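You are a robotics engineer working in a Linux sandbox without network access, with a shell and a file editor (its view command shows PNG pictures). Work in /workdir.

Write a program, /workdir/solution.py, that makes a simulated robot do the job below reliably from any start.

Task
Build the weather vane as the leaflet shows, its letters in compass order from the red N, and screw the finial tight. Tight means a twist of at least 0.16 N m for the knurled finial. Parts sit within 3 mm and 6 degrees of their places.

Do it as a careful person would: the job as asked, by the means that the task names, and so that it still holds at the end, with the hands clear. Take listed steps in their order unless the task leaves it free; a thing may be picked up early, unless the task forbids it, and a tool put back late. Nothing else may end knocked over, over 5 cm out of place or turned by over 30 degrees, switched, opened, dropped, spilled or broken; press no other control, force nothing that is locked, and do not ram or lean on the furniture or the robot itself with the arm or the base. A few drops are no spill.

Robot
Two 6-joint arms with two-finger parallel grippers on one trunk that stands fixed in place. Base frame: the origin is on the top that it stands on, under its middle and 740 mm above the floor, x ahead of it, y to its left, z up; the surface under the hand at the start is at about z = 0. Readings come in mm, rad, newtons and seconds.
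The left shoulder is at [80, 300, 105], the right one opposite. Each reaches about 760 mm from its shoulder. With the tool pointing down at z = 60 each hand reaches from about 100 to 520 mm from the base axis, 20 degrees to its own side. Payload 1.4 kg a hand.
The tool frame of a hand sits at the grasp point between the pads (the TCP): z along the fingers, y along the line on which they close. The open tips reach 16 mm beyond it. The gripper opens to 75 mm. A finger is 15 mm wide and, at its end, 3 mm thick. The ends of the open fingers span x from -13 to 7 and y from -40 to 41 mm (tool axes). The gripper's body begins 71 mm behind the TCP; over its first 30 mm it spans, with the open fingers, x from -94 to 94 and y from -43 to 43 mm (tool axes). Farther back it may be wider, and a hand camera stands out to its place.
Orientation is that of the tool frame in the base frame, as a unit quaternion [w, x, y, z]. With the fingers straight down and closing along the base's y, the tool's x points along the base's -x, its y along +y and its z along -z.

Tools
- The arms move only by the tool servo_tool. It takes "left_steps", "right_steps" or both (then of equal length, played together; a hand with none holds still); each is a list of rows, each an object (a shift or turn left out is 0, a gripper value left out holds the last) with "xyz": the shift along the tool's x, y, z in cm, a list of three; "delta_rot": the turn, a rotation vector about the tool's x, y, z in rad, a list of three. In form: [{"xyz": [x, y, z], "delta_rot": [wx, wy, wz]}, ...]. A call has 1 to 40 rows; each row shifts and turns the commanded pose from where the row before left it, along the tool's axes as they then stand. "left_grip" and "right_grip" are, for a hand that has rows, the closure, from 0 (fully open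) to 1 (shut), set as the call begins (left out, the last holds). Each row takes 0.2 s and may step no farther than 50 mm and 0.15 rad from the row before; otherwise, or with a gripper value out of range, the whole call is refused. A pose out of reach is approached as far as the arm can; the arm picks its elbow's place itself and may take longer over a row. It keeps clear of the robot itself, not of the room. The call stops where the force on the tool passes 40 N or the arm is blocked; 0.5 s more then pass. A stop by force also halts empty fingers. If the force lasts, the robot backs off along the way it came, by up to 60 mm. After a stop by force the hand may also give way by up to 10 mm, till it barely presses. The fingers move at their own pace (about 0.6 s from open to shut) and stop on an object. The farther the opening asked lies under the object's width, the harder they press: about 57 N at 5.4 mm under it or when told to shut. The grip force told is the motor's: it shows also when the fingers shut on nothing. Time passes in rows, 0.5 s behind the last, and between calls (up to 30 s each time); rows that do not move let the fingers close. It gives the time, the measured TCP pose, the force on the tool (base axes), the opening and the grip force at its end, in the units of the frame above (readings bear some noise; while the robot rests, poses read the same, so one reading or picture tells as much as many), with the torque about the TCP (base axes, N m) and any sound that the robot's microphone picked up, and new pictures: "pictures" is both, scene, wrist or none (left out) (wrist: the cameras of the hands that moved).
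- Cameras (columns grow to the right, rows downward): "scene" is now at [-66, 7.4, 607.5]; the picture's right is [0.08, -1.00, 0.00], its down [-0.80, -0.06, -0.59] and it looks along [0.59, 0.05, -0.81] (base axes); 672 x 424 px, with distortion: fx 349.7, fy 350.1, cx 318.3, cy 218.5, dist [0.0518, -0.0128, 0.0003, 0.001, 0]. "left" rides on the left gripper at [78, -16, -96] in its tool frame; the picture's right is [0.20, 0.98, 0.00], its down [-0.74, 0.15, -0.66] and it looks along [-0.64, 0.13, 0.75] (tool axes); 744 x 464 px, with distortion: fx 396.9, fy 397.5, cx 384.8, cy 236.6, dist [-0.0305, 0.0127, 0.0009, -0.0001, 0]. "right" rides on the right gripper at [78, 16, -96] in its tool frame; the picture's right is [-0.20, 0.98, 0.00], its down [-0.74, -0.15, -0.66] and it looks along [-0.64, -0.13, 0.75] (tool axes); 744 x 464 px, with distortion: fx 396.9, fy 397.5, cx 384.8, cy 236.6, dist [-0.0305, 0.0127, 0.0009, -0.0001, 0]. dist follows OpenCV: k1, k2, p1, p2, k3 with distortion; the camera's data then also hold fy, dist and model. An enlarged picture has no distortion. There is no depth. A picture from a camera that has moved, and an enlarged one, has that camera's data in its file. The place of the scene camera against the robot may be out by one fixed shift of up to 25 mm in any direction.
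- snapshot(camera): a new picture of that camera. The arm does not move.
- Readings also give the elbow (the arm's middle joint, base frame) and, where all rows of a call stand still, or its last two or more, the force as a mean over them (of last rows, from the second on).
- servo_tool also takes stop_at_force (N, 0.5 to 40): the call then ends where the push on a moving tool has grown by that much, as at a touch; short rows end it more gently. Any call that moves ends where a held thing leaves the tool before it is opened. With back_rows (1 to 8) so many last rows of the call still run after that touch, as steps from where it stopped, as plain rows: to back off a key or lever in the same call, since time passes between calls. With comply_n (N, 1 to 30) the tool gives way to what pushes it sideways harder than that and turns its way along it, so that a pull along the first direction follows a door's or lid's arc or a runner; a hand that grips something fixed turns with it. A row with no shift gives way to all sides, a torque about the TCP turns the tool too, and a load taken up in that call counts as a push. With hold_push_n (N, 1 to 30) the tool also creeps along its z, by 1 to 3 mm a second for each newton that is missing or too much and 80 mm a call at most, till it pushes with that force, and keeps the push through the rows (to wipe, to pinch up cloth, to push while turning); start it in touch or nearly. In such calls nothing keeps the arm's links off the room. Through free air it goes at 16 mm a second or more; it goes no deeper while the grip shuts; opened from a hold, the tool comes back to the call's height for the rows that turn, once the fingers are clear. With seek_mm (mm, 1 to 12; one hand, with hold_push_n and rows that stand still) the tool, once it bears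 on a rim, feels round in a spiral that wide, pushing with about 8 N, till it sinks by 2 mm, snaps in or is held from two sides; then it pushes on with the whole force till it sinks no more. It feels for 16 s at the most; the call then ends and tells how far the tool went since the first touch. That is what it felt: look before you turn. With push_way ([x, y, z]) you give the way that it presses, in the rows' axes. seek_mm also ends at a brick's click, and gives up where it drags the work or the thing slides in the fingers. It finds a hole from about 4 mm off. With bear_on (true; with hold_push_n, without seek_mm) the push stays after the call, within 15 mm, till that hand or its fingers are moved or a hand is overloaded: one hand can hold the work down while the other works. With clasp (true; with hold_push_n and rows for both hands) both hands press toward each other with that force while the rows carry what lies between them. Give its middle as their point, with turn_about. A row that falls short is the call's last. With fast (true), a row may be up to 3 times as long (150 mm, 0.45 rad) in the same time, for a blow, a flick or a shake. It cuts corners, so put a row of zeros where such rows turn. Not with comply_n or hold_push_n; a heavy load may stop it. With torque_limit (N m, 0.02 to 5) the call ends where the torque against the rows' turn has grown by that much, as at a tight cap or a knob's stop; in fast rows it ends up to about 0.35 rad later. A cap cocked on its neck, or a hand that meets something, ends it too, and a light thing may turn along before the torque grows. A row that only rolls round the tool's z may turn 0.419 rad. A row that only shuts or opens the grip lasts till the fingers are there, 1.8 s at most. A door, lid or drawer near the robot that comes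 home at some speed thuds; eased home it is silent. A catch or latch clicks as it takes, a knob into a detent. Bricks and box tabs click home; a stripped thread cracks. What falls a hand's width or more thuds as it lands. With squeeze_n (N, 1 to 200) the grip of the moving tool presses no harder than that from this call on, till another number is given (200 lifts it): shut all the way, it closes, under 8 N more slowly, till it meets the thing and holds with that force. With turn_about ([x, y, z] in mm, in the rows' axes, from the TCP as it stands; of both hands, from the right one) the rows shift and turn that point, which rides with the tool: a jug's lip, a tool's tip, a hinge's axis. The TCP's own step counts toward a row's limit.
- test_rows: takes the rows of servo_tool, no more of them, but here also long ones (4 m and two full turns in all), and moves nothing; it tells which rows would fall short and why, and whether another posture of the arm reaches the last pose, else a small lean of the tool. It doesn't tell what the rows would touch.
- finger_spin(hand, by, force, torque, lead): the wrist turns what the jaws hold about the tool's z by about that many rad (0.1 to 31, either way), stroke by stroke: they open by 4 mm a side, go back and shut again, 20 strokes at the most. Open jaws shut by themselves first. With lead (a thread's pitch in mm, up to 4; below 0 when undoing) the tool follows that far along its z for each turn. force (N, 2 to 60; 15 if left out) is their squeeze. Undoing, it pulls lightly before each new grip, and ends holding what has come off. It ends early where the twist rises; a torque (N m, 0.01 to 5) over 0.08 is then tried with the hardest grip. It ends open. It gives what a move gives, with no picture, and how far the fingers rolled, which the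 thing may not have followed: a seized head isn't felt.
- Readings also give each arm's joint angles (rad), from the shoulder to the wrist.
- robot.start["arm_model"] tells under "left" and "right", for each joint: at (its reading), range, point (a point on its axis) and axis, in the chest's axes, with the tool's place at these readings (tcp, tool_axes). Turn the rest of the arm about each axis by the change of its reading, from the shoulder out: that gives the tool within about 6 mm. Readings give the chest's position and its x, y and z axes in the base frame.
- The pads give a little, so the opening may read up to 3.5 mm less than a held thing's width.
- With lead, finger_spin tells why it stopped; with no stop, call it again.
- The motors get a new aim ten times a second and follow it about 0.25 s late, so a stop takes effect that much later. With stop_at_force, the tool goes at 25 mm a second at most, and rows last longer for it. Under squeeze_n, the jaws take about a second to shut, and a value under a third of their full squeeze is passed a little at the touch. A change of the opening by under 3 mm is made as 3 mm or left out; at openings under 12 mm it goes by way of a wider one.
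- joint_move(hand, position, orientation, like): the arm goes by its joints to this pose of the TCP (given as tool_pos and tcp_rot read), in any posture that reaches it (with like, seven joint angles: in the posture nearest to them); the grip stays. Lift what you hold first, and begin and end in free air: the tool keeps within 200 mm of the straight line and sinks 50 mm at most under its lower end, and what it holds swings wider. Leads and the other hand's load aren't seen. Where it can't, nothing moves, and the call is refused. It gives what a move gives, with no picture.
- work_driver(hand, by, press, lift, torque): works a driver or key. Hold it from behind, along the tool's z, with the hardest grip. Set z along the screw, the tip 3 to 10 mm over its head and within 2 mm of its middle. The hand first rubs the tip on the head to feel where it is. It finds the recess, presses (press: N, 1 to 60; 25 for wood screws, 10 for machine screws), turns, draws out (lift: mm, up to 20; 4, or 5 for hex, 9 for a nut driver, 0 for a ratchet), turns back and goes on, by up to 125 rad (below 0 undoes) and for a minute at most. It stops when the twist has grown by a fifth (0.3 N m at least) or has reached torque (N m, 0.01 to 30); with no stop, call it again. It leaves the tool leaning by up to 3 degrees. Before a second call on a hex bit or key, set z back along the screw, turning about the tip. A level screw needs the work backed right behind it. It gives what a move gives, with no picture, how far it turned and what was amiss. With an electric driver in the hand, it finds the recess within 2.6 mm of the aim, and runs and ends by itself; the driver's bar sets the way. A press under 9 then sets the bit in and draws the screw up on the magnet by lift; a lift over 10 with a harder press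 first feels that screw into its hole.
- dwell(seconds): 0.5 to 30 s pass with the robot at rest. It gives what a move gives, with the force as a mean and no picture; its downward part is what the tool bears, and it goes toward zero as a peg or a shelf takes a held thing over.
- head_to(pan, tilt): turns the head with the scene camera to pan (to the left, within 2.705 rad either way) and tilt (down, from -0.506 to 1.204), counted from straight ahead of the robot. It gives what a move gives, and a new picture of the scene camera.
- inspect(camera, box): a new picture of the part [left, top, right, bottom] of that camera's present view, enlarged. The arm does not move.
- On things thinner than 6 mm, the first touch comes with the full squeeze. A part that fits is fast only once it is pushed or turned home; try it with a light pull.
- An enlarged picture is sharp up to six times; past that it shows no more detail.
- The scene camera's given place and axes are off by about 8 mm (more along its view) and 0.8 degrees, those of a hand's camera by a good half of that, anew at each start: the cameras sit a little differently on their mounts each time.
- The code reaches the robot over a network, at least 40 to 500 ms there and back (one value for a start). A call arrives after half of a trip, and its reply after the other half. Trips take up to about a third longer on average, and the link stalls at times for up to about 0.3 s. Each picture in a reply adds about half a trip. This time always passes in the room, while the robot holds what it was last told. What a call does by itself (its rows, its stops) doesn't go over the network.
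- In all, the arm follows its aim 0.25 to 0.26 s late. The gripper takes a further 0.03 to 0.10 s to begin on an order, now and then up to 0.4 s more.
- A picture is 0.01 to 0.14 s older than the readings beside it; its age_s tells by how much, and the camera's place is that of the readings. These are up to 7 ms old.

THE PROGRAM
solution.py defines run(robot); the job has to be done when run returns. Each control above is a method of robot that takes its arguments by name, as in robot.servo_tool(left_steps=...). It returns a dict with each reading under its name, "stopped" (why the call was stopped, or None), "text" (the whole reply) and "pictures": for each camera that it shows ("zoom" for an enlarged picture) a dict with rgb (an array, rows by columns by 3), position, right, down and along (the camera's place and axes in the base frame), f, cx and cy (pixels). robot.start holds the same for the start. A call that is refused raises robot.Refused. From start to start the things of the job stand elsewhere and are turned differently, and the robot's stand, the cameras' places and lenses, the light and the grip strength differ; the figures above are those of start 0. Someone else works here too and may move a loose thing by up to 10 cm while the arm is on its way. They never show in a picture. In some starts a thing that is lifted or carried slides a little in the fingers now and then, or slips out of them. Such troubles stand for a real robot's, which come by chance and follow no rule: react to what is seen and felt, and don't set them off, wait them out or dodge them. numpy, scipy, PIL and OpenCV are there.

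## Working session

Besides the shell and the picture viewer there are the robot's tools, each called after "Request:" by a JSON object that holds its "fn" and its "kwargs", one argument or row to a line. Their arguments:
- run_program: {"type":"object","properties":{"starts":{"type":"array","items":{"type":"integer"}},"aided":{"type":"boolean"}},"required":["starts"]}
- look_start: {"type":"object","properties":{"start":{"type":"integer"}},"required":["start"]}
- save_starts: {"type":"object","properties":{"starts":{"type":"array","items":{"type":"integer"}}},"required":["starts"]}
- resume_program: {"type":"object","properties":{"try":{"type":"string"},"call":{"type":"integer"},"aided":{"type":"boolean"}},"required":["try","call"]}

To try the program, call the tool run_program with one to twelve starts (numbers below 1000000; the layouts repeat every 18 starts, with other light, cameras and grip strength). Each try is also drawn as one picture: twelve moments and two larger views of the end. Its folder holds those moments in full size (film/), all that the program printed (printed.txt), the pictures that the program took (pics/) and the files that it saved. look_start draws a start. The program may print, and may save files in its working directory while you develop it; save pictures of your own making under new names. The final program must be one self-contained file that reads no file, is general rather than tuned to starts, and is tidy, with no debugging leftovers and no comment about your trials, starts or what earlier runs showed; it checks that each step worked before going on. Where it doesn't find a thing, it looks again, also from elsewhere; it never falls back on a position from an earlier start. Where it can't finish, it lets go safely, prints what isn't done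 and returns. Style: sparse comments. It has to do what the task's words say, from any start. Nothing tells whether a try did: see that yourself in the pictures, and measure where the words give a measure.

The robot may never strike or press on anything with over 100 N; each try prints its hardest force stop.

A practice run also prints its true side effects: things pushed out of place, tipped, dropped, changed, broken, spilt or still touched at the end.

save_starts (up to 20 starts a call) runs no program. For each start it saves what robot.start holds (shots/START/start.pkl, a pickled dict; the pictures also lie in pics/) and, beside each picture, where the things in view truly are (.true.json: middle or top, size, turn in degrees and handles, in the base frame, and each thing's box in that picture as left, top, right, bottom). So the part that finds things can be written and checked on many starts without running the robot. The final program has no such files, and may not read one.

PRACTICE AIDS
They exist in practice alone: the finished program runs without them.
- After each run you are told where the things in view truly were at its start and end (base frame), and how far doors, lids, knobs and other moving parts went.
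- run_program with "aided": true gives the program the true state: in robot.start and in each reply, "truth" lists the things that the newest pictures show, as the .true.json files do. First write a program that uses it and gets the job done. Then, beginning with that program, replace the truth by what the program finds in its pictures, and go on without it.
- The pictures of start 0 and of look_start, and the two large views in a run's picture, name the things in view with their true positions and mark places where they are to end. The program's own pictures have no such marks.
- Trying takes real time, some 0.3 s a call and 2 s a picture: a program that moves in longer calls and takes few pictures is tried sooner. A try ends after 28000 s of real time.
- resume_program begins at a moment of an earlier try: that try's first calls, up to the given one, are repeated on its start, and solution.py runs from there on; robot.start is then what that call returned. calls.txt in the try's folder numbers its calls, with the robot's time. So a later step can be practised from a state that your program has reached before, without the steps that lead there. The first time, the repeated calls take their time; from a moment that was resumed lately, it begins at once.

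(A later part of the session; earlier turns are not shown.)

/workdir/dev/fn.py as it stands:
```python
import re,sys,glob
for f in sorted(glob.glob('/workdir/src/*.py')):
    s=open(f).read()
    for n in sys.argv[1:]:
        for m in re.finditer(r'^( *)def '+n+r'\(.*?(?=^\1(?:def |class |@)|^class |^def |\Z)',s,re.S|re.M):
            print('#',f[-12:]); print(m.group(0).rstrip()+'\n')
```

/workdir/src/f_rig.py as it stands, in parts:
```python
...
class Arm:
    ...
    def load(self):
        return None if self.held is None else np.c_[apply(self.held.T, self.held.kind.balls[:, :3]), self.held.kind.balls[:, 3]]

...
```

```bash
cd /workdir && cat src/j_look.py; ls dev; cat dev/late.py; ls runs/054_start1009/pics | head -20
```

```text
# ---------------------------------------------------------------- moving about and looking

NEW_POSE, NEAR_POSE, AT_REST = (6, 6, 6, 3, 3, 3), (2, 2, 2, 0.8, 0.8, 0.8), (1.4, 1.4, 1.4, 0.5, 0.5, 0.5)


def camera_turns(view, things, span):
    """Some turns of a camera, the likeliest first, that bring the outlines of things onto edges."""
    outlines = [Outline(view, t, things, int(t.solid.radius), False) for t in things]
    if sum(len(o.P) for o in outlines) < 20:
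        return []
    u, normal, weight = (np.concatenate([getattr(o, name) for o in outlines]) for name in ('u', 'normal', 'weight'))
    rays = np.c_[u - view.centre, np.full(len(u), view.f)]
    sectors = np.round(heading(normal) / (PI / 8)).astype(int) % 8
    maps = view.edge_maps(4)
    swings = np.linspace(-span, span, 2 * int(span / 0.01) + 1)
    turns = np.stack(grid(swings, swings, swings[::2]), 1)
    scores = []
    for R in np.array_split(Rot.from_rotvec(turns).as_matrix(), len(swings)):
        x, y = np.clip((view.pixels(rays @ R) + 0.5) / 4, 0, view.size // 4 - 1).astype(int).T
        scores.append(weight @ maps[sectors[:, None], y, x])
    scores, found = np.concatenate(scores) * (1 - 0.1 * (turns ** 2).sum(1) / span ** 2), []
    for _ in range(6):
        found.append(turns[scores.argmax()])
        scores[np.linalg.norm(turns - found[-1], axis=1) < 2 * DEG] = 0
    return found


def rocked(kind, angles):
    """Turns of a part about its own axes, by some degrees either way, that leave most of its edges near their places."""
    return [turning(rot(axis * angle * DEG), kind.solid.P.mean(0)) for angle in angles for axis in (EY, -EY, EX, -EX, EZ, -EZ)]


def spun(kind):
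    """Turns of a cup about its bowl's axis, which leave the bowl's edges as they are."""
    return [turning(rot(EY * angle), BOWL[:3, 3]) for angle in np.arange(15, 360, 15) * DEG if kind is CUP]


class Observer:
    def __init__(self, rig, bench):
        self.rig, self.bench, self.arms = rig, bench, rig.arms

    def travel(self, arm, goal, opening=None, clear=True):
        """Takes an arm to a posture; the other arm is parked first if it is in the way."""
        bench, width, load = self.bench, opening or arm.opening, arm.load()
        self.rig.aim = arm, goal
        shared, alone = (bench.obstacles(arm, alone=a).of_arm(arm, goal[None], width, load)[0] for a in (False, True))
        if alone < -2 or arm.margin(goal) < 0.01:
            raise Trouble(f'the {arm.hand} arm has no room where it has to go')
        path = find_path(arm, goal, bench.obstacles(arm), width, load) if shared >= min(alone, 15) else None
        if path is None and clear:
            self.park(arm.other(), False)
            return self.travel(arm, goal, opening, False)
        if path is None:
            raise Trouble(f'the {arm.hand} arm finds no free way')
        arm.follow(path[1:], 170, learn=0.5, **arm.jaws(opening))
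        if joint_margin(arm.order) > 0.1:
            arm.sync(arm.order)

    def arrive(self, arm, T, away, opening=None):
        """Takes a hand to T and locates it. Where that is narrow, it first stops short, along the vector away, and locates it there."""
        Q = ik(arm, shifted(T, np.arange(4)[:, None] * 20 * away))
        room = self.bench.obstacles(arm, alone=True).of_arm(arm, Q, opening or arm.opening, arm.load())
        k = np.argmax(np.minimum(room, 16) - np.arange(4) - 50 * (arm.margin(Q) < 0.05))
        self.rig.aim = arm, Q[0]
        if room[0] < -2 or arm.margin(Q[0]) < 0.01:
            raise Trouble(f'the {arm.hand} arm has no room where it has to go')
        self.travel(arm, Q[k], opening)
        if k:
            self.locate(arm)
            arm.come(T, -20 * k * away, 60)
        return self.locate(arm)

    def park(self, arm, clear=True):
        """Takes an arm out to its side; what it holds stays over the table if there is room for it there."""
        goal = WAIT[arm.hand]
        if not arm.held or self.bench.obstacles(arm, alone=True).of_arm(arm, goal[None], arm.opening, arm.load())[0] < 20:
            goal = PARK[arm.hand]
        if norm(arm.q - goal) > 0.15:
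            self.travel(arm, goal, clear=clear)

    def calibrate_camera(self, arm):
        """Finds where a hand's camera sits against its fingers."""
        pairs = []
        for opening in (25, OPEN):
            arm.grip(opening)
            tips = [(x, y * (opening / 2 + 8), z) for x in (-25, 7) for y in (-1, 1) for z in (-20, 16)]
            view = self.rig.look(arm.hand, apply(arm.frame.T, tips), 10)
            view.blockers = []
            pairs += [(view, Frame(finger.T, arm.frame, solid=finger.solid)) for finger in arm.fingers]
        Fit([], [], search=10, pairs=pairs, loose={arm.mount: (4, 4, 4, 0.4, 0.4, 0.4)})

    def calibrate_arm(self, arm):
        """Learns an arm's reading error from postures high over the large things."""
        large = [t for t in self.bench.things if t.kind.colour in ('green', 'wood')]
        for thing in sorted(large, key=lambda t: -SIDE[arm.hand] * t.T[1, 3]):
            Q, _, cost = self.posts(arm, thing.T[:3, 3], (380, 440, 500), (36, 46, 56))
            if np.isfinite(cost.min()):
                self.travel(arm, Q[cost.argmin()])
                view, seen = self.locate(arm)
                if seen and thing.kind is CUP_RACK:
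                    self.check_rack(arm, view, thing, seen)
        self.park(arm)

    def check_rack(self, arm, view, rack, seen):
        """Finds which way round the cup rack stands."""
        start, found = rack.T, []
        for turn in (0, PI):
            rack.T = start @ pose(R=rz(turn))
            fit = Fit([view, self.bench.sight.view], list({rack, *seen}), 0, WIDE_REACHES, 300, others=self.bench.things, loose={rack: FLAT, arm.frame: NEW_POSE})
            found.append((fit.support(rack), rack.T, arm.frame.T))
            fit.undo()
        note('rack', [f[0] for f in found])  #dbg
        _, rack.T, arm.frame.T = max(found, key=lambda f: f[0])
        arm.learn()

    def locate(self, arm):
        """Finds a hand's true pose from the known things that its camera sees; gives the view and those things."""
        view = self.rig.enlarge(arm.hand, vec(0, 0), self.rig.size(arm.hand))
        dump(self, [arm], [view], [], {}, 0, ())  #dbg
        return view, self.locate_in(arm, view)

    def locate_in(self, arm, view):
        eye, start = view.frame.world(), arm.frame.T
        near = [t for t in self.bench.things if t.kind is not LEAFLET and all(t is not a.held for a in self.arms.values())
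                and view.inside(view.project(t.balls()[:, :3])).mean() > 0.05 and norm(t.middle() - eye[:3, 3]) < 700]
        best = 0, start, []
        for turn in camera_turns(view, near, (5 if arm.fixes else 10) * DEG):
            arm.frame.T = turning(rot(eye[:3, :3] @ turn), eye[:3, 3]) @ start
            arm.frame.expect(start, NEW_POSE if arm.fixes else 2 * vec(*NEW_POSE))
            fit = Fit([view], near, search=18, reaches=(9, 7, 5, 3.5, 2.5, 1.8), most=110, others=[arm.held] * bool(arm.held))
            sure = [t for t in near if fit.support(t) > 0.5]
            bounds = (9, 3.5 * DEG) if len(sure) < 2 else (12 + len(sure), (3.5 + 0.4 * len(sure)) * DEG)
            likely = any(max(np.divide(apart(T, arm.frame.T), bounds)) < 1 for T in (start, fk(arm, arm.read + arm.bias)))
            if (likely or len(sure) > 1 and not arm.fixes) and arm.plausible() and sum(map(fit.seen, sure)) > 150 and fit.crosswise(*sure) > 18:
                best = max(best, (fit.support(), arm.frame.T, sure), key=lambda b: b[0])
            if best[0] > 0.65:
                break
        note('locate', arm.hand, best[0], len(near), len(best[2]), vec(*apart(start, best[1])) / (1, DEG))  #dbg
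        arm.frame.T = best[1] if best[0] > 0.5 else start
        show('locate', [view], near)  #dbg
        if best[0] > 0.5:
            arm.learn()
        arm.update()
        return best[2] if best[0] > 0.5 else []

    def views_of(self, arms, P, spare):
        return [self.rig.look(camera, P, spare) for camera in ['scene'] + [arm.hand for arm in arms]]

    def measure(self, arms, views, bodies, loose, search=3.0, context=()):
        """Fits bodies and hands to views from the scene camera and the cameras of some arms, the working one first."""
        dump(self, arms, views, bodies, loose, search, context)  #dbg
        pairs = list(context) + [(view, body) for view in views for body in bodies]
        pairs += [(view, finger) for view in views for finger in arms[0].fingers if view.frame is not arms[0].mount]
        others = [t for t in self.bench.things if t not in bodies]
        loose = {**{arm.frame: AT_REST for arm in arms}, arms[0].frame: NEAR_POSE, **loose}
        fit = Fit([], bodies, search, (3.5, 2.5, 1.6, 1.0, 0.7) if search > 4 else (2.0, 1.3, 0.9, 0.7), 240, pairs, others, loose)
        note('measure', [(b.kind.name[:6], [f'{fit.support(b, view=v):.2f}/{fit.seen(b, view=v):.0f}' for v in views]) for b in bodies],  #dbg
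             [np.r_[f.T[:3, 3] - T[:3, 3], apart(f.T, T)[1] / DEG] for f, T in fit.before.items()])  #dbg
        show('measure', views, bodies + arms[0].fingers)  #dbg
        return fit

    def posts(self, arm, target, distances, rises):
        """Postures, the present one first, from which a hand's camera would face a point; the camera's poses; their costs."""
        distance, azimuth, rise = grid(distances, np.arange(-2.2, 2.21, 0.2) + heading(target - BASE[arm.hand]), vec(*rises) * DEG)
        R = tool_rot(azimuth, 62 * DEG - rise)
        sight = (rz(azimuth) @ ry(rise))[..., 0]
        Q = ik(arm, pose(target - sight * distance[:, None] - R @ arm.mount.T[:3, 3], R))
        Q = np.vstack([arm.q, Q[arm.margin(Q) > 0.17]])
        eyes = fk(arm, Q) @ arm.mount.T
        ray = target - eyes[:, :3, 3]
        fit = (unit(ray) * (fk(arm, Q)[:, :3, :3] @ ry(-28 * DEG) @ EZ)).sum(1) > 0.992
        obstacles = self.bench.obstacles(arm, alone=True, extra=self.bench.swept([CUP, FISH, *LETTERS]))
        fit[fit] = obstacles.of_arm(arm, Q[fit], OPEN) > 24
        cost = np.linalg.norm(ray, axis=1) / 250 + 2 * (unit(ray) @ unit(target - self.rig.scene.world()[:3, 3])) ** 2
        return Q, eyes[:, :3, 3], np.where(fit, cost + arm.shyness(fk(arm, Q)), np.inf)

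    def hidden_share(self, eyes, P, blockers):
        """For each eye, the share of some points that is hidden by solids at their poses."""
        shares = np.zeros(len(eyes))
        for k, eye in enumerate(eyes):
            shares[k] = np.any([solid.hides(apply(inv(T), eye), apply(inv(T), P), grow=1) for solid, T in blockers] + [0 * P[:, 0]], 0).mean()
        return shares

    def look_out(self, P, distances, part=None):
        """Takes a free hand to where its camera sees some points well; gives the arm and its view of the table."""
        options, target = [], P.mean(0)
        blockers = [(t.solid, t.world()) for t in self.bench.things if t is not part and norm(t.middle() - target) < t.solid.radius + 120]
        for arm in [a for a in self.arms.values() if a.held is None]:
            Q, eyes, cost = self.posts(arm, target, distances, (30, 42, 54, 66))
            live = np.argsort(cost)[:min(50, np.isfinite(cost).sum())]
            cost[live] += 5 * self.hidden_share(eyes[live], P, blockers)
            if part and part.kind is FISH:
                cost[live] += 4 - 4 * abs(unit(eyes[live] - target) @ part.T[:3, 1])
            options += [(cost[k], arm, Q[k]) for k in live]
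        if not options:
            return None, None
        _, arm, q = min(options, key=lambda o: o[0])
        self.travel(arm, q, OPEN)
        return arm, Sight(self.locate(arm)[0], self.bench.wall, self.bench.sight.sides)

    def examine(self, part):
        """Looks at a loose part from close by, or else with the scene camera; one that isn't there is forgotten."""
        bench, kind = self.bench, part.kind
        part.checked, seen = True, Thing(kind, part.T)
        arm, close = self.look_out(apply(part.T, core_of(kind)[::3]), (180, 220, 270, 330), part)
        if arm:
            self.best_pose(arm, part, close)
        elif part.disturbed:
            for each in self.arms.values():
                self.park(each)
            bench.review()
            return
        if part.quality < 0.4:
            bench.things.remove(part)
            bench.ghosts = bench.ghosts[-9:] + [seen]
            raise Trouble(f'the {kind.name} is not where it was seen')
        if arm:
            arm.learn()
        if arm and kind is FISH:
            self.right_way_up(arm, part)

    def best_pose(self, arm, part, close):
        """Gives a loose part the pose that fits a close view and the scene camera's picture best."""
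        bench, kind = self.bench, part.kind
        others = [t for t in bench.things if t is not part and (t.parent or norm(t.middle() - part.middle()) < t.solid.radius + 160)]
        sights, starts = [close, bench.sight][:2 - part.disturbed], [part.T]
        frees = [sight.free(kind.colour, others, BASES) for sight in sights]
        for sight, free in zip(sights, frees):
            around = free & sight.mask(np.r_[part.middle(), kind.solid.radius / 2 + 20][None])
            for seed in sight.seeds(around, 8.0, 1):
                starts += [t.T for leaning in (False, True) for _, t in sight.best(kind, seed, free, others, leaning)[:3]]

        def rated(T):
            thing = Thing(kind, T)
            fit = Fit([s.view for s in sights], [thing], 14, WIDE_REACHES[1:], 200, others=others, loose={thing: (10, 10, 8, 10, 10, 10), arm.frame: AT_REST})
            ratings = []
            for sight, free, outline in zip(sights, frees, fit.outlines):
                thing.quality = sight.quality(outline, others)
                ratings.append(sight.rate(thing, free, others))
            result = np.average(ratings, weights=(2, 1)[:len(sights)]), thing.T, arm.frame.T
            fit.undo()
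            return result

        found = [rated(T) for T in starts]
        for turns in (rocked(kind, (13, 28)), spun(kind), rocked(kind, (13, 28))):
            rating, T, _ = max(found, key=lambda f: f[0])
            found += [rated(T @ S) for S in turns if 0.25 < rating < 0.62]
        part.quality, T, arm.frame.T = max(found, key=lambda f: f[0])
        note('examine', kind.name, [f[0] for f in found], vec(*apart(part.T, T)) / (1, DEG), T[:3, 3], T[2, :3])  #dbg
        part.T = T
        show('examine', [s.view for s in sights], [part])  #dbg

    def right_way_up(self, arm, fish):
        """The fish's eye is above its middle line."""
        view = self.rig.look(arm.hand, apply(fish.T, [(x, 0, z) for x in (-70, -20) for z in (-5, 31)]), 6)
        flipped = fish.T @ pose((0, 0, 26), rx(PI))
        patch = np.stack(grid(np.arange(-8, 8.1, 0.5), [0], np.arange(-5, 5.1, 0.5)), 1) + (-36, 0, 13)
        u = view.project(apply(fish.T, patch)).astype(np.float32)
        light = cv2.remap(view.smooth[..., 0], u[:, :1], u[:, 1:], cv2.INTER_LINEAR)[:, 0]
        dark = light < 0.6 * np.median(light)
        note('eye', dark.sum(), patch[dark].mean(0) if dark.any() else '')  #dbg
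        show('eye', [view], [fish])  #dbg
        if dark.sum() > 6 and patch[dark, 2].mean() < 12:
            fish.T = flipped

    def look_around(self):
        """Searches the table with the hands' cameras till all parts are known."""
        bench = self.bench
        scene = bench.sight
        pixels = [scene.view.project(apply(bench.foot.T, (0, 0, z))) for z in (100, 0)]
        for colour in dict.fromkeys(kind.colour for kind in bench.missing(PARTS)):
            pixels += scene.seeds(scene.free(colour, bench.things, BASES), 8.0, 1)
        for spot in [scene.view.on_level(u, 0) for u in pixels] + [vec(x, y, 0) for x in (480, 230) for y in (0, 260, -260, 450, -450)]:
            if not bench.missing(PARTS):
                return
            arm, sight = self.look_out(spot + ring(50, 5, 8), (280, 340, 400))
            if arm:
                known = list(bench.things)
                bench.hunt(sight)
                for thing in bench.things:
                    thing.disturbed |= thing not in known
                show('around', [sight.view], bench.things)  #dbg
an4.py
an5.py
cams.pkl
d1.py
d10.py
d11.py
d12.py
d2.py
d3.py
d4.py
d5.py
d6.py
d7.py
d8.py
d9.py
e1.py
e2.py
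e3.py
e4.py
e5.py
e6.py
e7.py
errf.py
errm.py
fake.py
fn.py
g1.py
g2.py
g3.py
g4.py
g5.py
geo.py
hooks.py
late.py
lg.sh
mont.py
ov1.py
p1.py
p2.py
p3.py
par.sh
r1.py
r2.py
res.sh
rg.sh
s1.py
s2.py
s3.py
s4.py
s5.py
s6.py
sh.py
sub.py
sv.py
sv_all.py
sv_fp.py
t2.py
t_contrast.py
t_err.py
t_err2.py
t_err3.py
t_gauge.py
t_kin.py
t_part.py
t_screw.py
und.py
vis.py
why.py
x1.py
x2.py
xlib.py
import cv2,numpy as np,glob,os,sys,json
# late hand-camera pictures that contain a given point: late.py RUN x y z [RUN x y z ...]
rows=[]
a=sys.argv[1:]
for i in range(0,len(a),4):
    r=a[i]; p=np.array([float(v) for v in a[i+1:i+4]])
    fs=sorted(glob.glob(f'runs/{r}/pics/*_zoom.json'),key=lambda f:int(os.path.basename(f).split('_')[0]))
    sel=[]
    for f in fs[::-1]:
        j=json.load(open(f)); j=j.get('camera',j)
        c=np.array(j['position'])
        if c[2]>560 and c[0]<0: continue
        d=p-c; z=d@j['along']
        if z<20: continue
        u=j['cx']+j['f']*(d@j['right'])/z; v=j['cy']+j['f']*(d@j['down'])/z
        im=cv2.imread(f[:-5]+'.png')
        if 0<u<im.shape[1] and 0<v<im.shape[0] and all(np.linalg.norm(c-s[1])>40 for s in sel):
            cv2.circle(im,(int(u),int(v)),25,(255,0,255),2)
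            im=cv2.resize(im,(480,360)); cv2.putText(im,r+' '+os.path.basename(f),(5,20),0,.6,(255,0,255),2)
            sel.append((im,c))
            if len(sel)==4: break
    ims=[s[0] for s in sel]
    while len(ims)<4: ims.append(np.zeros((360,480,3),np.uint8))
    rows.append(np.hstack(ims))
cv2.imwrite('/tmp/m.png',np.vstack(rows))
000_left.json
000_left.png
000_right.json
000_right.png
000_scene.json
000_scene.png
006_zoom.json
006_zoom.png
008_zoom.json
008_zoom.png
016_zoom.json
016_zoom.png
018_zoom.json
018_zoom.png
021_scene.json
021_scene.png
022_zoom.json
022_zoom.png
023_zoom.json
023_zoom.png
```

```bash
cd /workdir && python3 dev/fn.py letters_in find_racks && sed -n 118,141p src/c_parts.py && cat dev/hooks.py | head -80 && cat dev/sv.py && cat dev/sv_all.py && cat dev/fake.py | head -60 && ls survey | head -5 && ls survey | wc -l && nproc
```

```text
# rc/g_find.py
def letters_in(sight, T, kinds):
    """The letters that stand in the sockets of a rack at pose T."""
    options = [(sight.judge(Thing(kind, T @ pose(seat, ry(0.04))), None, (4, 4, 1, 2, 2, 3), WIDE_REACHES[2:], 7), k)
               for kind in kinds for k, seat in enumerate(RACK_SEATS)]
    found = {}
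    for thing, k in sorted(options, key=lambda o: -o[0].quality):
        if thing.quality > 0.42 and k not in found and all(t.kind is not thing.kind for t in found.values()):
            found[k] = thing
    return list(found.values())

# rc/g_find.py
def find_racks(sight, known, hidden, kinds):
    """Both racks, and the letters in the one that holds them."""
    cell = 4.0
    x, y = np.mgrid[0:800:cell, -600:600:cell]
    u = sight.view.project(np.dstack([x, y, 0 * x + 8])).astype(np.float32)
    wood = cv2.remap((sight.colours['wood'] * sight.table * ~sight.mask(hidden)).astype(np.float32), u[..., 0], u[..., 1], cv2.INTER_LINEAR)
    yaws, spots = np.arange(0, 180, 2) * DEG, np.dstack([*np.mgrid[-36:37, -36:37] * cell, np.zeros((73, 73))])
    boards = [np.clip((vec(54, 129, 9) - abs(spots @ rz(yaw))).min(2) / cell, 0, 1) for yaw in yaws]
    cover = np.array([cv2.filter2D(wood, -1, board / board.sum(), borderType=cv2.BORDER_CONSTANT) for board in boards])
    found = []
    for _ in range(2):
        k, i, j = np.unravel_index(cover.argmax(), cover.shape)
        if cover[k, i, j] > 0.5:
            racks = [sight.judge(Thing(CUP_RACK, pose((x[i, j], y[i, j], 0), rz(yaws[k] + turn))), known, FLAT) for turn in (0, PI)]
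            letters, rack = max(((letters_in(sight, r.T, kinds), r) for r in racks), key=lambda o: sum(t.quality for t in o[0]) + o[1].quality)
            found += [sight.judge(Thing(LETTER_RACK, rack.T), letters, FLAT) if letters else rack] + letters
        cover[:, np.hypot(x - x[i, j], y - y[i, j]) < 100] = 0
    return found

    return Kind('leaflet', 'paper', [box(apply(lean, (1, 0, 149.5)), vec(2, 419, 297), lean[:3, :3])], balls, [(border, -lean[:3, 0])], 4)


def make_base_plate():
    rim = [ring(9.3, z, 16) + (25.2 * s, 90 * t, 0) for s in (1, -1) for t in (1, -1) for z in (0.8, 1)]
    return Solid([Piece(np.vstack(rim))], [(ring(2.7, 1, 12) + (19.5, y, 0), EZ) for y in (-89.7, -49.7, 49.7, 89.7)])


S_HALF = [(10.5, 11), (4.4, 15.5), (-3.7, 15.5), (-10, 12), (-11, 6.5), (-7.5, 2)]
LONG_SLEEVE, BRASS_SLEEVE = make_sleeve('long sleeve', 'dark', 50), make_sleeve('brass sleeve', 'brass', 40)
HUB4, HUB3 = make_hub('four-way hub', 'dark', 4), make_hub('three-way hub', 'steel', 3)
CUP, FISH, FINIAL, FOOT = make_cup(), make_fish(), make_finial(), make_foot()
LETTER_RACK, CUP_RACK = make_rack('letter rack', RACK_SEATS, []), make_rack('cup rack', [vec(-20, y, 32) for y in (-100, -34, 32)], [(20, 103)])
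STACK = LONG_SLEEVE, HUB4, LONG_SLEEVE, HUB3, BRASS_SLEEVE, FISH, FINIAL
SEATS, WAYS = COLLAR + np.cumsum([0, 50, HUB_HEIGHT, 50, HUB_HEIGHT, 40, 27.5]), {HUB4: 4, HUB3: 3}
ROUND = LONG_SLEEVE, BRASS_SLEEVE, FINIAL
LEAFLET, BASE_PLATE = make_leaflet(), make_base_plate()
# clockwise as seen from above
LETTERS = [make_letter('north letter', 'red', [(57.7, 44.6), (57.7, 11.8), (82.3, 44.6), (82.3, 11.8)]),
           make_letter('east letter', 'brass', [(67.7 + 11.8 * math.cos(a), 28 + 16 * math.sin(a)) for a in np.arange(13) * PI / 6],
                       [(53.4, 10.8), (82, 45.2)]),
           make_letter('south letter', 'brass', [(69 + x, 28.3 + z) for x, z in S_HALF + [(-x, -z) for x, z in S_HALF[::-1]]]),
           make_letter('west letter', 'brass', [(55.2, 44.6), (68.7, 12.2), (82.2, 44.6)])]
PARTS = [*STACK, *LETTERS, CUP, CUP, CUP]

import pickle, time, os, traceback
_T0=time.time(); _N=[0]; _LOG=[None]; _RIG=[None]; _CALLS=[0]
def _fmt(x):
    if isinstance(x,np.ndarray): return '['+' '.join(_fmt(v) for v in x)+']'
    if isinstance(x,(float,np.floating)): return f'{x:.2f}'.rstrip('0').rstrip('.') if abs(x)<10 else f'{x:.1f}'.rstrip('0').rstrip('.')
    if isinstance(x,(list,tuple)): return '('+' '.join(_fmt(v) for v in x)+')'
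    return str(x)
def note(*a):
    if a[0]=='move' and not MOVES: return
    if _LOG[0] is None: _LOG[0]=open('log.txt','w')
    print(f'{time.time()-_T0:.0f}s c{_CALLS[0]} i{_N[0]}',*map(_fmt,a),file=_LOG[0],flush=True)
SHOW=True; MOVES=False
def show(tag,views,bodies):
    if SHOW:
        ims=[]
        for view in views:
            im=(255*(view.rgb[:,:,::-1]/255.)**0.75).astype(np.uint8)
            for b in bodies:
                o=Outline(view,b,bodies,220); o.match(0.6)
                if not len(o.P): continue
                r=o.misses()[0]; good=(o.found>0)&(abs(r)<0.3+0.9*o.mm)
                for u,g in zip(o.u,good): cv2.circle(im,tuple(np.int32(u*8)),9,(0,200,0) if g else (255,0,255),-1,cv2.LINE_AA,3)
            ims.append(im if len(views)==1 else cv2.resize(im,(640,400),interpolation=cv2.INTER_AREA))
        cv2.imwrite(f'i{_N[0]:03d}_{tag}.jpg',np.hstack(ims),[1,80])
    _N[0]+=1
class Counted:
    def __init__(s,robot): s.r=robot; s.start=robot.start; s.Refused=robot.Refused
    def __getattr__(s,n):
        def f(**k):
            _CALLS[0]+=1
            return getattr(s.r,n)(**k)
        return f
BOSS = Kind('boss', 'copper', [drum(10, 0, 26)], [beads((0, 0, 8), (0, 0, 18), 10.5)])
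ALLKINDS={k.name:k for k in [LONG_SLEEVE,BRASS_SLEEVE,HUB4,HUB3,CUP,FISH,FINIAL,FOOT,LETTER_RACK,CUP_RACK,LEAFLET,BOSS]+LETTERS}
def checkpoint(w,extra=None):
    rig,b=w.rig,w.bench; frames=b.things+[a.frame for a in rig.arms.values()]
    st=dict(calls=_CALLS[0],wall=b.wall,head=rig.head.T,scene=rig.scene.T,lenses={n:{k:v for k,v in l.items() if k in('rgb','f','cx','cy','dist')} for n,l in rig.lenses.items()},extra=extra,
        things=[(t.kind.name,t.T,frames.index(t.parent) if t.parent else None,{k:getattr(t,k) for k in ('quality','checked','disturbed','clearings')}) for t in b.things],round=w.round,tight=w.tight,
        arms={h:dict(mishaps=a.mishaps,fumbles=a.fumbles,fixes=a.fixes,bias=a.bias,lag=a.lag,way=a.way,order=a.order,mount=a.mount.T,held=b.things.index(a.held) if a.held else None,width=a.width) for h,a in rig.arms.items()})
    for l in st['lenses'].values(): l['rgb']=l['rgb'].shape
    pickle.dump(st,open(f'ck{_CALLS[0]}.pkl','wb')); note('CHECKPOINT',_CALLS[0])
def restore(robot,path):
    global _T0; _T0=time.time()
    st=pickle.load(open(path,'rb')); _CALLS[0]=st['calls']
    fake=dict(position=[0,0,0],right=EX,down=EY,along=EZ)
    robot.start=dict(robot.start); robot.start['pictures']={n:dict(fake,**dict(l,rgb=np.zeros(l['rgb'],np.uint8))) for n,l in st['lenses'].items()}
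    rig=Rig(robot); b=Bench(rig); w=(Builder if 'Builder' in globals() else Worker)(rig,b); b.wall=st['wall']; rig.head.T=st['head']; rig.scene.T=st['scene']
    b.things=[Thing(ALLKINDS[n],T) for n,T,_,_ in st['things']]; frames=b.things+[a.frame for a in rig.arms.values()]; b.foot=b.things[0]
    for t,(_,_,p,q) in zip(b.things,st['things']): t.parent=None if p is None else frames[p]; t.__dict__.update(q)
    for h,a in rig.arms.items():
        s=st['arms'][h]; a.bias=s.get('bias',np.zeros(6)); a.fixes,a.lag,a.way,a.order,a.mount.T=s['fixes'] if 'fixes' in s else [(q,fk(h,q+e)) for q,e in s['errors']],s['lag'],s['way'],s['order'],s['mount']
        a.held=None if s['held'] is None else b.things[s['held']]; a.width=s['width']; a.mishaps=s.get('mishaps',[]); a.fumbles=s.get('fumbles',0); a.home=vec(0,0.44,1.333,1.381,0,0); a.calibrate(a.fixes)
    w.round=st['round']; w.tight=st.get('tight',False); w.searched=True; L=pickle.load(open(os.path.dirname(path)+'/survey.pkl','rb')); pickle.dump(L,open('survey.pkl','wb')); q=L[1]
    b.sight=Sight(View(cv2.imdecode(q[0],1),q[1],q[2],rig.scene),b.wall)
    return w,st['extra']
def keep_survey(whole,view):
    if not os.path.exists('survey.pkl'): pickle.dump([(cv2.imencode('.png',v.rgb)[1],v.f,v.centre,v.frame.parent.T) for v in (whole,view)],open('survey.pkl','wb'))
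def _statics():
    L=[]
    for k in ALLKINDS.values(): L+=[k,k.solid]
    return L+[FINGERS[1],FINGERS[-1],BODIES['left'],BODIES['right'],TABLE]+LINKS
_SAVED={}
class _P(pickle.Pickler):
    def persistent_id(s,o):
        if id(o) in s.ids: return ('s',s.ids[id(o)])
        if isinstance(o,type) and globals().get(o.__name__) is o: return ('c',o.__name__)
        if isinstance(o,(Counted,Sight)): return ('n',)
        if isinstance(o,np.ndarray) and o.ndim==3 and o.size>50000:
            if o.dtype!=np.uint8: return ('n',)
            key=(o.shape,int(o[::7,::7].sum()))
            if key not in _SAVED: _SAVED[key]=len(_SAVED); cv2.imwrite(f'm/p{_SAVED[key]}.png',o,[16,1])
            return ('i',_SAVED[key])
def dump(*a):
    if not SHOW: return
    os.makedirs('m',exist_ok=True)
    with open(f'm/{_N[0]}.pkl','wb') as f:
        p=_P(f); p.ids={id(o):k for k,o in enumerate(_statics())}; p.dump(a)
def undump(d,n):
    import glob
exec(open('/workdir/dev/fake.py').read())
def survey_of(run):
    d=glob.glob(f'/workdir/runs/{run}*')[0]; os.chdir(tempfile.mkdtemp())
    class R: pass
    r=R(); r.start=pickle.load(open('/workdir/shots/0/start.pkl','rb')); r.Refused=Exception
    rig=Rig(r); b=Bench(rig); L=pickle.load(open(d+'/survey.pkl','rb')); rig.head.T=L[1][3]
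    blockers=[]
    for h,arm in rig.arms.items():
        arm.q=PARK[h]; shoulder,elbow,wrist,H,arm.frame.T=arm_points(arm,arm.q)
        joints=[shoulder,elbow,wrist,H[:3,3],apply(H,(-55,0,0))]
        for link,a,c in zip(arm.links,joints,joints[1:]): link.T=frame_along(a,c)
        blockers+=[(f,2.0) for f in arm.fingers+[arm.body]+arm.links]
    whole,view=[View(cv2.imdecode(q[0],1),q[1],q[2],rig.scene,blockers) for q in L]
    return b,whole,view
# usage: sv_all.py TAG k n : interprets every n-th survey, and rates the best extra (false) find of each family
exec(open('/workdir/dev/sv.py').read()); SHOW=False
tag,k,n=sys.argv[1],int(sys.argv[2]),int(sys.argv[3])
runs=sorted(os.path.basename(os.path.dirname(f)) for f in glob.glob('/workdir/runs/03[3479]*/survey.pkl')+glob.glob('/workdir/runs/038*/survey.pkl')+glob.glob('/workdir/runs/04*/survey.pkl'))
if len(sys.argv)>4: runs=[r for r in runs if r.split('start')[1] in sys.argv[4:]]
for run in runs[k::n]:
    b,whole,view=survey_of(run); t0=time.time(); b.interpret(whole,view); t1=time.time()-t0
    extra=[]
    for kind in (CUP,HUB3,FISH,LETTERS[1],HUB4):
        f=b.sight.hunt([kind],b.things,BASES,True,0.01) if not b.missing(PARTS).count(kind) else []
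        extra.append((kind.name[:5],round(f[0].quality,2),f[0].middle().round().tolist()) if f and f[0].quality>0.3 else None)
    pickle.dump((b.wall,b.rig.scene.T,[(t.kind.name,t.T,t.quality) for t in b.things]),open(f'/workdir/sv2/{tag}_{run}.pkl','wb'))
    low=[(t.kind.name[:5],round(float(t.quality),2),t.middle().round().tolist()) for t in b.things if t.quality<0.58 and t.kind in PARTS and t.kind not in LETTERS]
    print(run,f'{t1:.0f}s','MISSING',[m.name for m in b.missing(PARTS)],'LOW',low,'EXTRA',[e for e in extra if e],flush=True)
# loads a checkpoint with a motionless fake robot, to try planning offline
exec(open('/workdir/dev/vis.py').read()); exec(open('/workdir/dev/hooks.py').read())
import tempfile
def fake(run,call):
    d=glob.glob(f'/workdir/runs/{run}*')[0]; os.chdir(tempfile.mkdtemp())
    class R: pass
    r=R(); r.start=pickle.load(open('/workdir/shots/0/start.pkl','rb')); r.Refused=Exception
    return restore(r,f'{d}/ck{call}.pkl')[0]
0.pkl
1.pkl
10.pkl
11.pkl
12.pkl
18
2
```

```bash
cd /workdir && python3 - <<'E'
import cv2,numpy as np,glob,os,json
r='054_start1009'
fs=sorted(glob.glob(f'runs/{r}/pics/*_zoom.json'),key=lambda f:int(os.path.basename(f).split('_')[0]))
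calls={int(l.split()[0]):float(l.split()[1]) for l in open(f'runs/{r}/calls.txt')}
p=np.array([380,16,105.])
out=[];last=-99
for f in fs:
    n=int(os.path.basename(f).split('_')[0]); t=calls.get(n,0)
    if t<380 or t>1010: continue
    j=json.load(open(f)); j=j.get('camera',j)
    c=np.array(j['position']); d=p-c; z=d@j['along']
    if not(c[2]>560 and c[0]<0): continue
    u=j['cx']+j['f']*(d@j['right'])/z; v=j['cy']+j['f']*(d@j['down'])/z
    im=cv2.imread(f[:-5]+'.png')
    if 0<u<im.shape[1] and 0<v<im.shape[0] and t-last>12:
        last=t
        s=j['f']/z
        M=np.array([[1.3/s,0,150-1.3/s*u],[0,1.3/s,130-1.3/s*v]])
        im=cv2.warpAffine(im,M,(300,260),flags=cv2.INTER_AREA)
        cv2.putText(im,f'{n} {t:.0f}s',(3,16),0,.55,(255,0,255),2); out.append(im)
print(len(out))
while len(out)%6: out.append(np.zeros((260,300,3),np.uint8))
cv2.imwrite('/tmp/h.png',np.vstack([np.hstack(out[i:i+6]) for i in range(0,len(out),6)]))
E
```

```text
27
```

View /tmp/h.png

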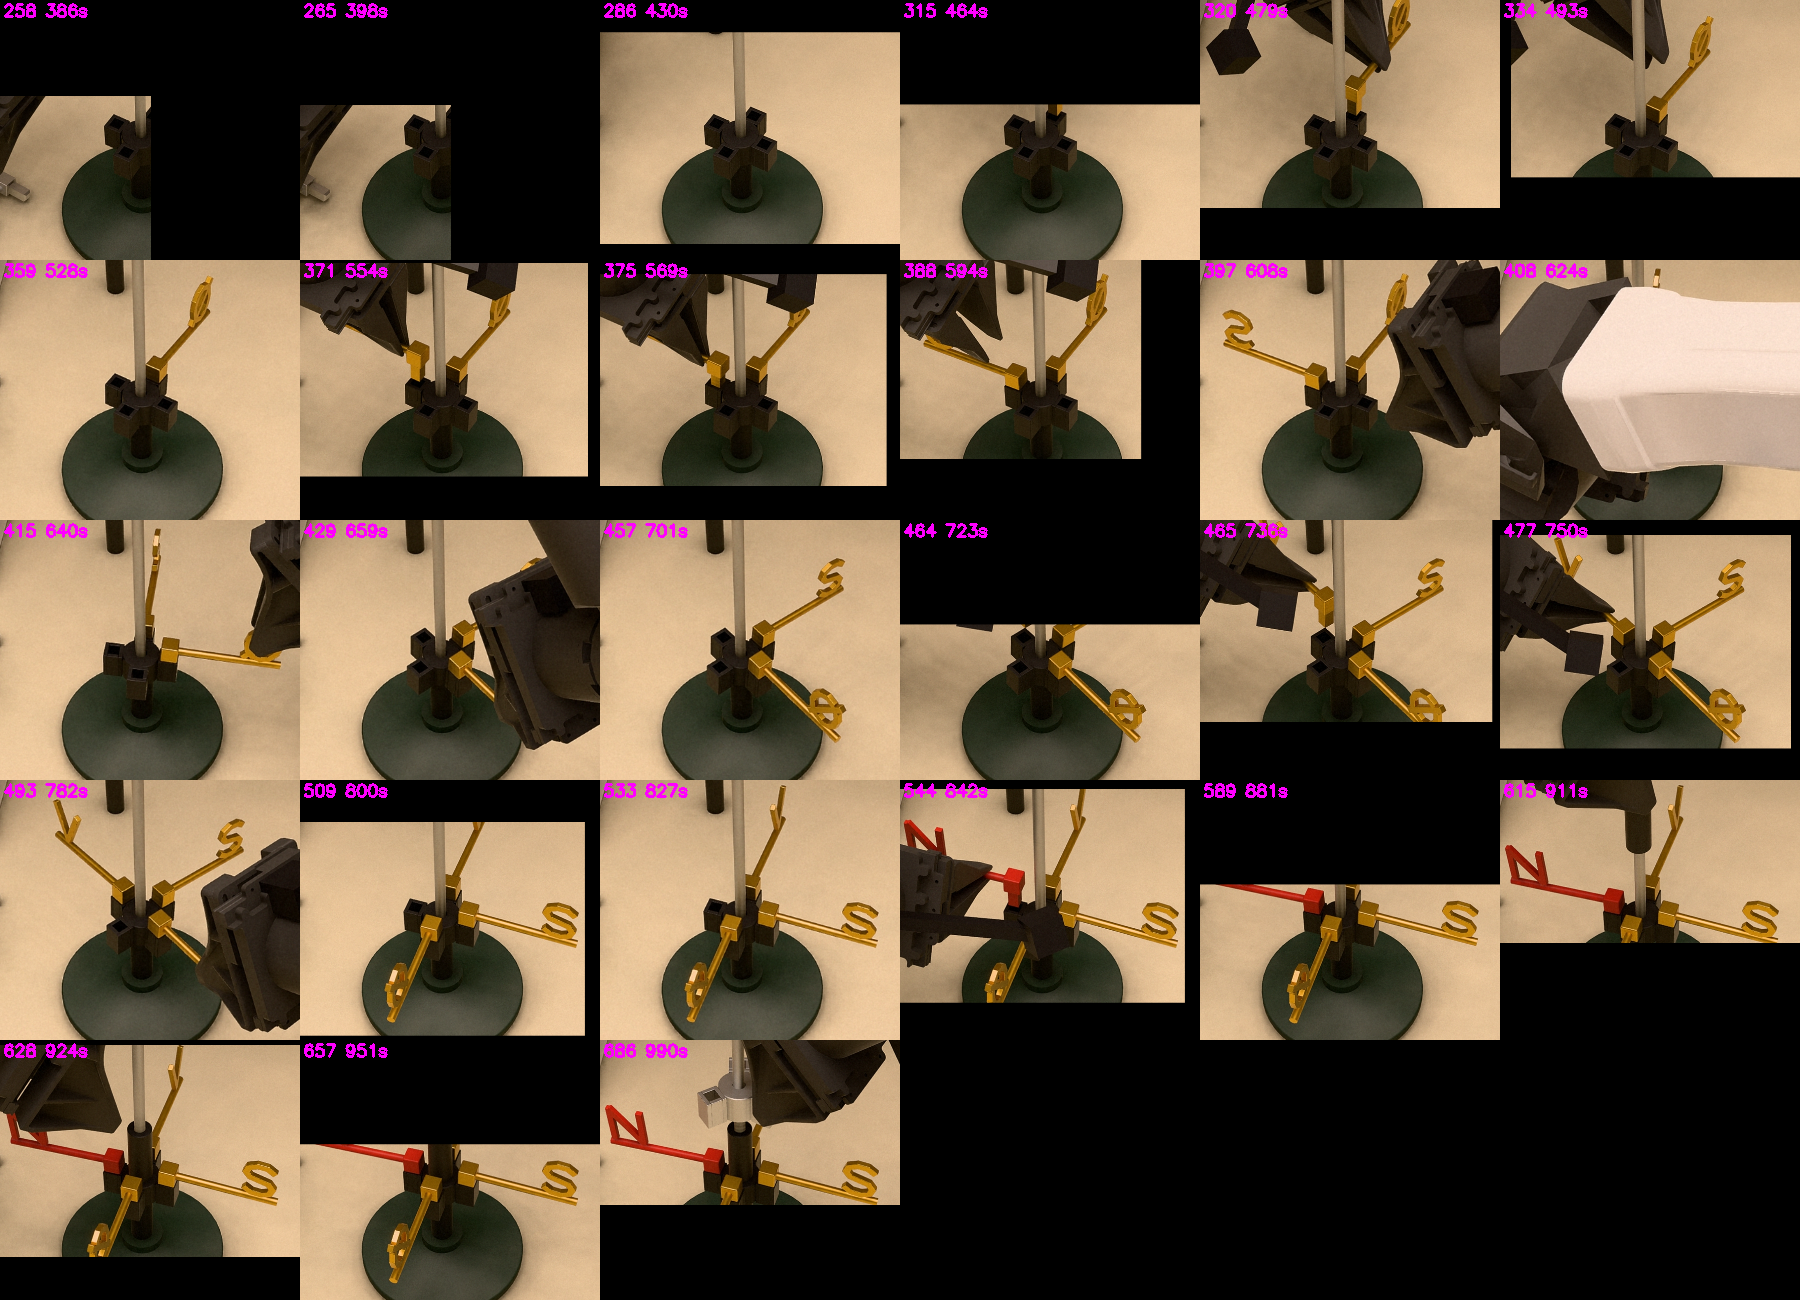

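```bash
cd /workdir && python3 dev/fn.py make_letter core_of && grep -n "class Fit" -A78 src/e_fit.py && grep -n "def judge" -B22 -A14 src/g_find.py && grep -n "def look(" -A16 src/f_rig.py && grep -n "class Thing" -A22 src/*.py | cut -d- -f3- && head -14 src/a_kin.py && cat dev/res.sh dev/sub.py; tail -15 dev/hooks.py
```

```text
# c/c_parts.py
def make_letter(name, colour, *lines):
    pieces, balls = pegged(12.6)
    pieces.append(rod(6.3, 85, 7, 3))
    balls.append(beads((10, 0, 7), (82, 0, 7), 3))
    for line in lines:
        for a, b in zip(line, line[1:]):
            pieces.append(stroke(a, b, 5, 4))
            balls.append(beads((a[0], 0, a[1]), (b[0], 0, b[1]), 2.8))
    return Kind(name, colour, pieces, balls)

# rc/g_find.py
def core_of(kind):
    """Some points spread through the body of a kind."""
    balls = kind.balls[kind.balls[:, 2] < 60]
    return balls[np.linspace(0, len(balls) - 1, min(len(balls), 40)).astype(int), :3]

176:class Fit:
177-    """Moves the free frames till the edges of the bodies lie on the edges in the views."""
178-
179-    def __init__(self, views, bodies, search=0.0, reaches=(2.5, 1.8, 1.2, 0.8, 0.6), most=500, pairs=None, others=(), loose=None):
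180-        self.before = {frame: frame.T for frame in loose or {}}
181-        for frame in self.before:
182-            frame.expect(frame.T, loose[frame])
183-        self.pairs = pairs or [(v, b) for v in views for b in bodies]
184-        frames = [f for v, b in self.pairs for f in v.frame.chain() + b.chain() if f.sigma is not None]
185-        self.frames = list(dict.fromkeys(frames))
186-        for k, reach in enumerate(reaches):
187-            self.outlines = [Outline(v, b, list(bodies) + list(others), most) for v, b in self.pairs]
188-            if k == 0 and search:
189-                self.find_shifts(search)
190-            for o in self.outlines:
191-                o.match(reach)
192-            if k == 0 and search:
193-                self.step(None)
194-            for _ in range(3):
195-                self.step(reach)
196-        for frame in self.before:
197-            frame.expect(frame.T, None)
198-
199-    def undo(self):
200-        for frame, T in self.before.items():
201-            frame.T = T
202-
203-    def find_shifts(self, search):
204-        """Bodies that can only move together against a camera are looked for together."""
205-        groups = {}
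206-        for o in self.outlines:
207-            if len(o.P) > 5:
208-                apart = set(o.view.frame.chain()) ^ set(o.body.chain())
209-                loose = frozenset(f for f in apart if f.sigma is not None and f.sigma[:3].max() > 1.5)
210-                if loose:
211-                    groups.setdefault((o.view, loose), []).append(o)
212-        for group in groups.values():
213-            mm = float(np.median(np.concatenate([o.mm for o in group])))
214-            scale = int(np.clip(round(max(0.55, search / 25) / mm), 1, 6))
215-            reach = max(2, int(search / mm / scale))
216-            d = np.arange(-reach, reach + 1)
217-            total = sum(o.scores(scale, reach) + CONTRAST * o.contrasts(scale, reach) for o in group)
218-            total *= 1 - 0.12 * (d ** 2 + d[:, None] ** 2) / reach ** 2
219-            y, x = np.unravel_index(total.argmax(), total.shape)
220-            for o in group:
221-                o.shift = vec(d[x], d[y]) * scale
222-
223-    def step(self, reach):
224-        n = 6 * len(self.frames)
225-        H, b = np.zeros((n, n)), np.zeros(n)
226-        worlds = [f.world() for f in self.frames]
227-        for o in self.outlines:
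228-            if not len(o.P):
229-                continue
230-            r, X, g = o.misses()
231-            w = o.weight * o.found / 12.0 / (0.1 ** 2 + (0.35 * o.mm) ** 2)
232-            if reach:
233-                w = w / (1 + (r / (0.25 * reach + 0.4 * o.mm)) ** 2) ** 2
234-            J = np.zeros((len(r), n))
235-            for k, (f, W) in enumerate(zip(self.frames, worlds)):
236-                sign = (f in o.body.chain()) - (f in o.view.frame.chain())
237-                if sign:
238-                    J[:, 6 * k:6 * k + 3] = sign * g @ W[:3, :3]
239-                    J[:, 6 * k + 3:6 * k + 6] = sign * np.cross(X - W[:3, 3], g) @ W[:3, :3]
240-            H += J.T @ (J * w[:, None])
241-            b += J.T @ (w * r)
242-        for k, f in enumerate(self.frames):
243-            A = np.kron(np.eye(2), f.T[:3, :3]) / f.sigma[:, None]
244-            H[6 * k:6 * k + 6, 6 * k:6 * k + 6] += A.T @ A
245-            b[6 * k:6 * k + 6] += A.T @ (offset(f.mean, f.T) / f.sigma)
246-        if n:
247-            d = -np.linalg.solve(H, b)
248-            for k, f in enumerate(self.frames):
249-                f.T = f.T @ pose(d[6 * k:6 * k + 3], rot(d[6 * k + 3:6 * k + 6]))
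250-
251-    def chosen(self, bodies, view):
252-        return [o for o in self.outlines if (not bodies or o.body in bodies) and view in (None, o.view)]
253-
254-    def support(self, *bodies, view=None):
149-            x = np.clip(cells[..., :1] + d, 0, paint.shape[1] - 1)
150-            y = np.clip(cells[..., 1:] + d, 0, paint.shape[0] - 1)
151-            return paint[y[..., None], x[..., None, :]].mean(-3)
152-
153-        d = np.arange(-reach, reach + 1)
154-        soft = cv2.GaussianBlur(paint, (0, 0), 1.2)
155-        rough = np.concatenate([painted(cells[k:k + 200], d[::3], soft).max((1, 2)) for k in range(0, len(cells), 200)])
156-        found = []
157-        ends = np.cumsum([0] + counts)
158-        for k in {*np.argsort(-rough)[:60], *(a + rough[a:b].argmax() for a, b in zip(ends, ends[1:]))}:
159-            thing = Thing(kind, poses[k])
160-            outline = Outline(view, thing, most=140)
161-            if len(outline.P) > 10:
162-                around = ((outline.u + outline.normal * (1.5 / mm + 1.5 * scale))[outline.rim] + 0.5) / scale
163-                score = (outline.scores(scale, reach) / outline.weight.sum() + 0.35 * painted(cells[k], d, paint)
164-                         - 0.35 * painted(around.astype(int), d, paint))
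165-                y, x = np.unravel_index(score.argmax(), score.shape)
166-                middle = thing.middle()
167-                shift = view.on_level(view.project(middle) + vec(d[x], d[y]) * scale, middle[2]) - middle
168-                found.append((score.max(), shifted(poses[k], shift)))
169-        return [T for _, T in sorted(found, key=lambda f: -f[0])]
170-
171:    def judge(self, thing, others, sigma, reaches=WIDE_REACHES, search=0.0):
172-        """Fits a thing to the view and rates the result."""
173-        falls = thing.kind.leans and others is not None
174-        near = [o for o in others or [] if o is not thing]
175-        if falls:
176-            settle(thing, self.view.frame.world()[:3, 3], near)
177-        pivot = Frame(pose(thing.middle()), sigma=sigma)
178-        thing.attach(pivot)
179-        if thing.kind.colour in ('wood', 'green'):
180-            Fit([self.silhouettes(thing.kind.colour)], [thing], reaches=reaches[:-1], most=160, others=near)
181-            reaches = reaches[-2:]
182-        fit = Fit([self.view], [thing], search, reaches, 160, others=near)
183-        thing.attach(None)
184-        if falls:
185-            settle(thing, self.view.frame.world()[:3, 3], near)
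288:    def look(self, camera, P, spare):
289-        """The view that just takes in points, with some mm to spare."""
290-        u = np.clip(self.pixels(camera, P), 0, self.size(camera))
291-        distance = np.linalg.norm(P - self.frame_of(camera).world()[:3, 3], axis=1).min()
292-        return self.enlarge(camera, (u.min(0) + u.max(0)) / 2, np.ptp(u, axis=0) / 2 + spare / distance * self.lenses[camera]['f'])
src/g_find.py:10:class Thing(Frame):
    def __init__(self, kind, T):
        super().__init__(T, solid=kind.solid)
        self.kind, self.quality, self.clearings, self.shoves = kind, 0.0, 0, 0
        self.checked = self.disturbed = False

    def balls(self):
        return np.c_[apply(self.world(), self.kind.balls[:, :3]), self.kind.balls[:, 3]]

    def middle(self):
        return apply(self.world(), self.solid.centre)

    def leans(self):
        up = self.world()[2, :3]
        if self.kind in ROUND:
            return min(abs(math.acos(up[2] * 0.99999) - math.acos(R[2, 2] * 0.99999)) for R in self.kind.rests) > 0.2
        return min(norm(up - R[2]) for R in self.kind.rests) > 0.3

    def attach(self, parent):
        self.T, self.parent = self.world() if parent is None else inv(parent.world()) @ self.world(), parent
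        self.expect(self.T, None)


"""Builds the weather vane: sleeves, hubs, letters, cups and fish go onto the mast, then the finial is screwed tight."""
import itertools
import math
from collections import Counter

import numpy as np
import cv2
from scipy import ndimage
from scipy.spatial import ConvexHull, cKDTree
from scipy.spatial.transform import Rotation as Rot

EX, EY, EZ = np.eye(3)
PI, DEG = math.pi, math.pi / 180
SIDE = {'left': 1.0, 'right': -1.0}
#!/bin/bash
# res.sh RUN CALL [extra python]: builds a solution that resumes from a checkpoint
d=$(ls -d /workdir/runs/$1*)
cat > /tmp/resume.py <<EOT
import traceback
$3
def run(robot):
    w,_=restore(Counted(robot),'$d/ck$2.pkl'); rig=w.rig
    try: ${4:-w.build()}
    except Exception: note('CRASH',traceback.format_exc())
    note('END',[t.kind.name[:4] for t in w.bench.things if isinstance(t.parent,Thing)],rig.reply['time_s'])
EOT
cd /workdir; ./build.sh /tmp/resume.py; python -c "import solution" && basename $d
def sub(path,a,b,n=1):
    path='/workdir/'+(path if '/' in path else 'src/'+[f for f in __import__('os').listdir('/workdir/src') if f[0]==path][0])
    s=open(path).read(); assert a in s,(path,a); open(path,'w').write(s.replace(a,b,n))
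    with open(f'm/{_N[0]}.pkl','wb') as f:
        p=_P(f); p.ids={id(o):k for k,o in enumerate(_statics())}; p.dump(a)
def undump(d,n):
    import glob
    d=glob.glob(f'/workdir/runs/{d}*')[0]; S=_statics()
    class U(pickle.Unpickler):
        def persistent_load(s,p):
            if p[0]=='s': return S[p[1]]
            if p[0]=='c': return globals()[p[1]]
            if p[0]=='i': return cv2.imread(f'{d}/m/p{p[1]}.png')
    a=U(open(f'{d}/m/{n}.pkl','rb')).load()
    for v in list(a[2])+[c[0] for c in a[6]]: v.__init__(v.rgb,v.f,v.centre,v.frame,v.blockers,v.inner)
    for r in a[0].arms.values():
        if not hasattr(r,'base'): r.base=BASE[r.hand]; r.home=vec(0,0.44,1.333,1.381,0,0)
    return a
```

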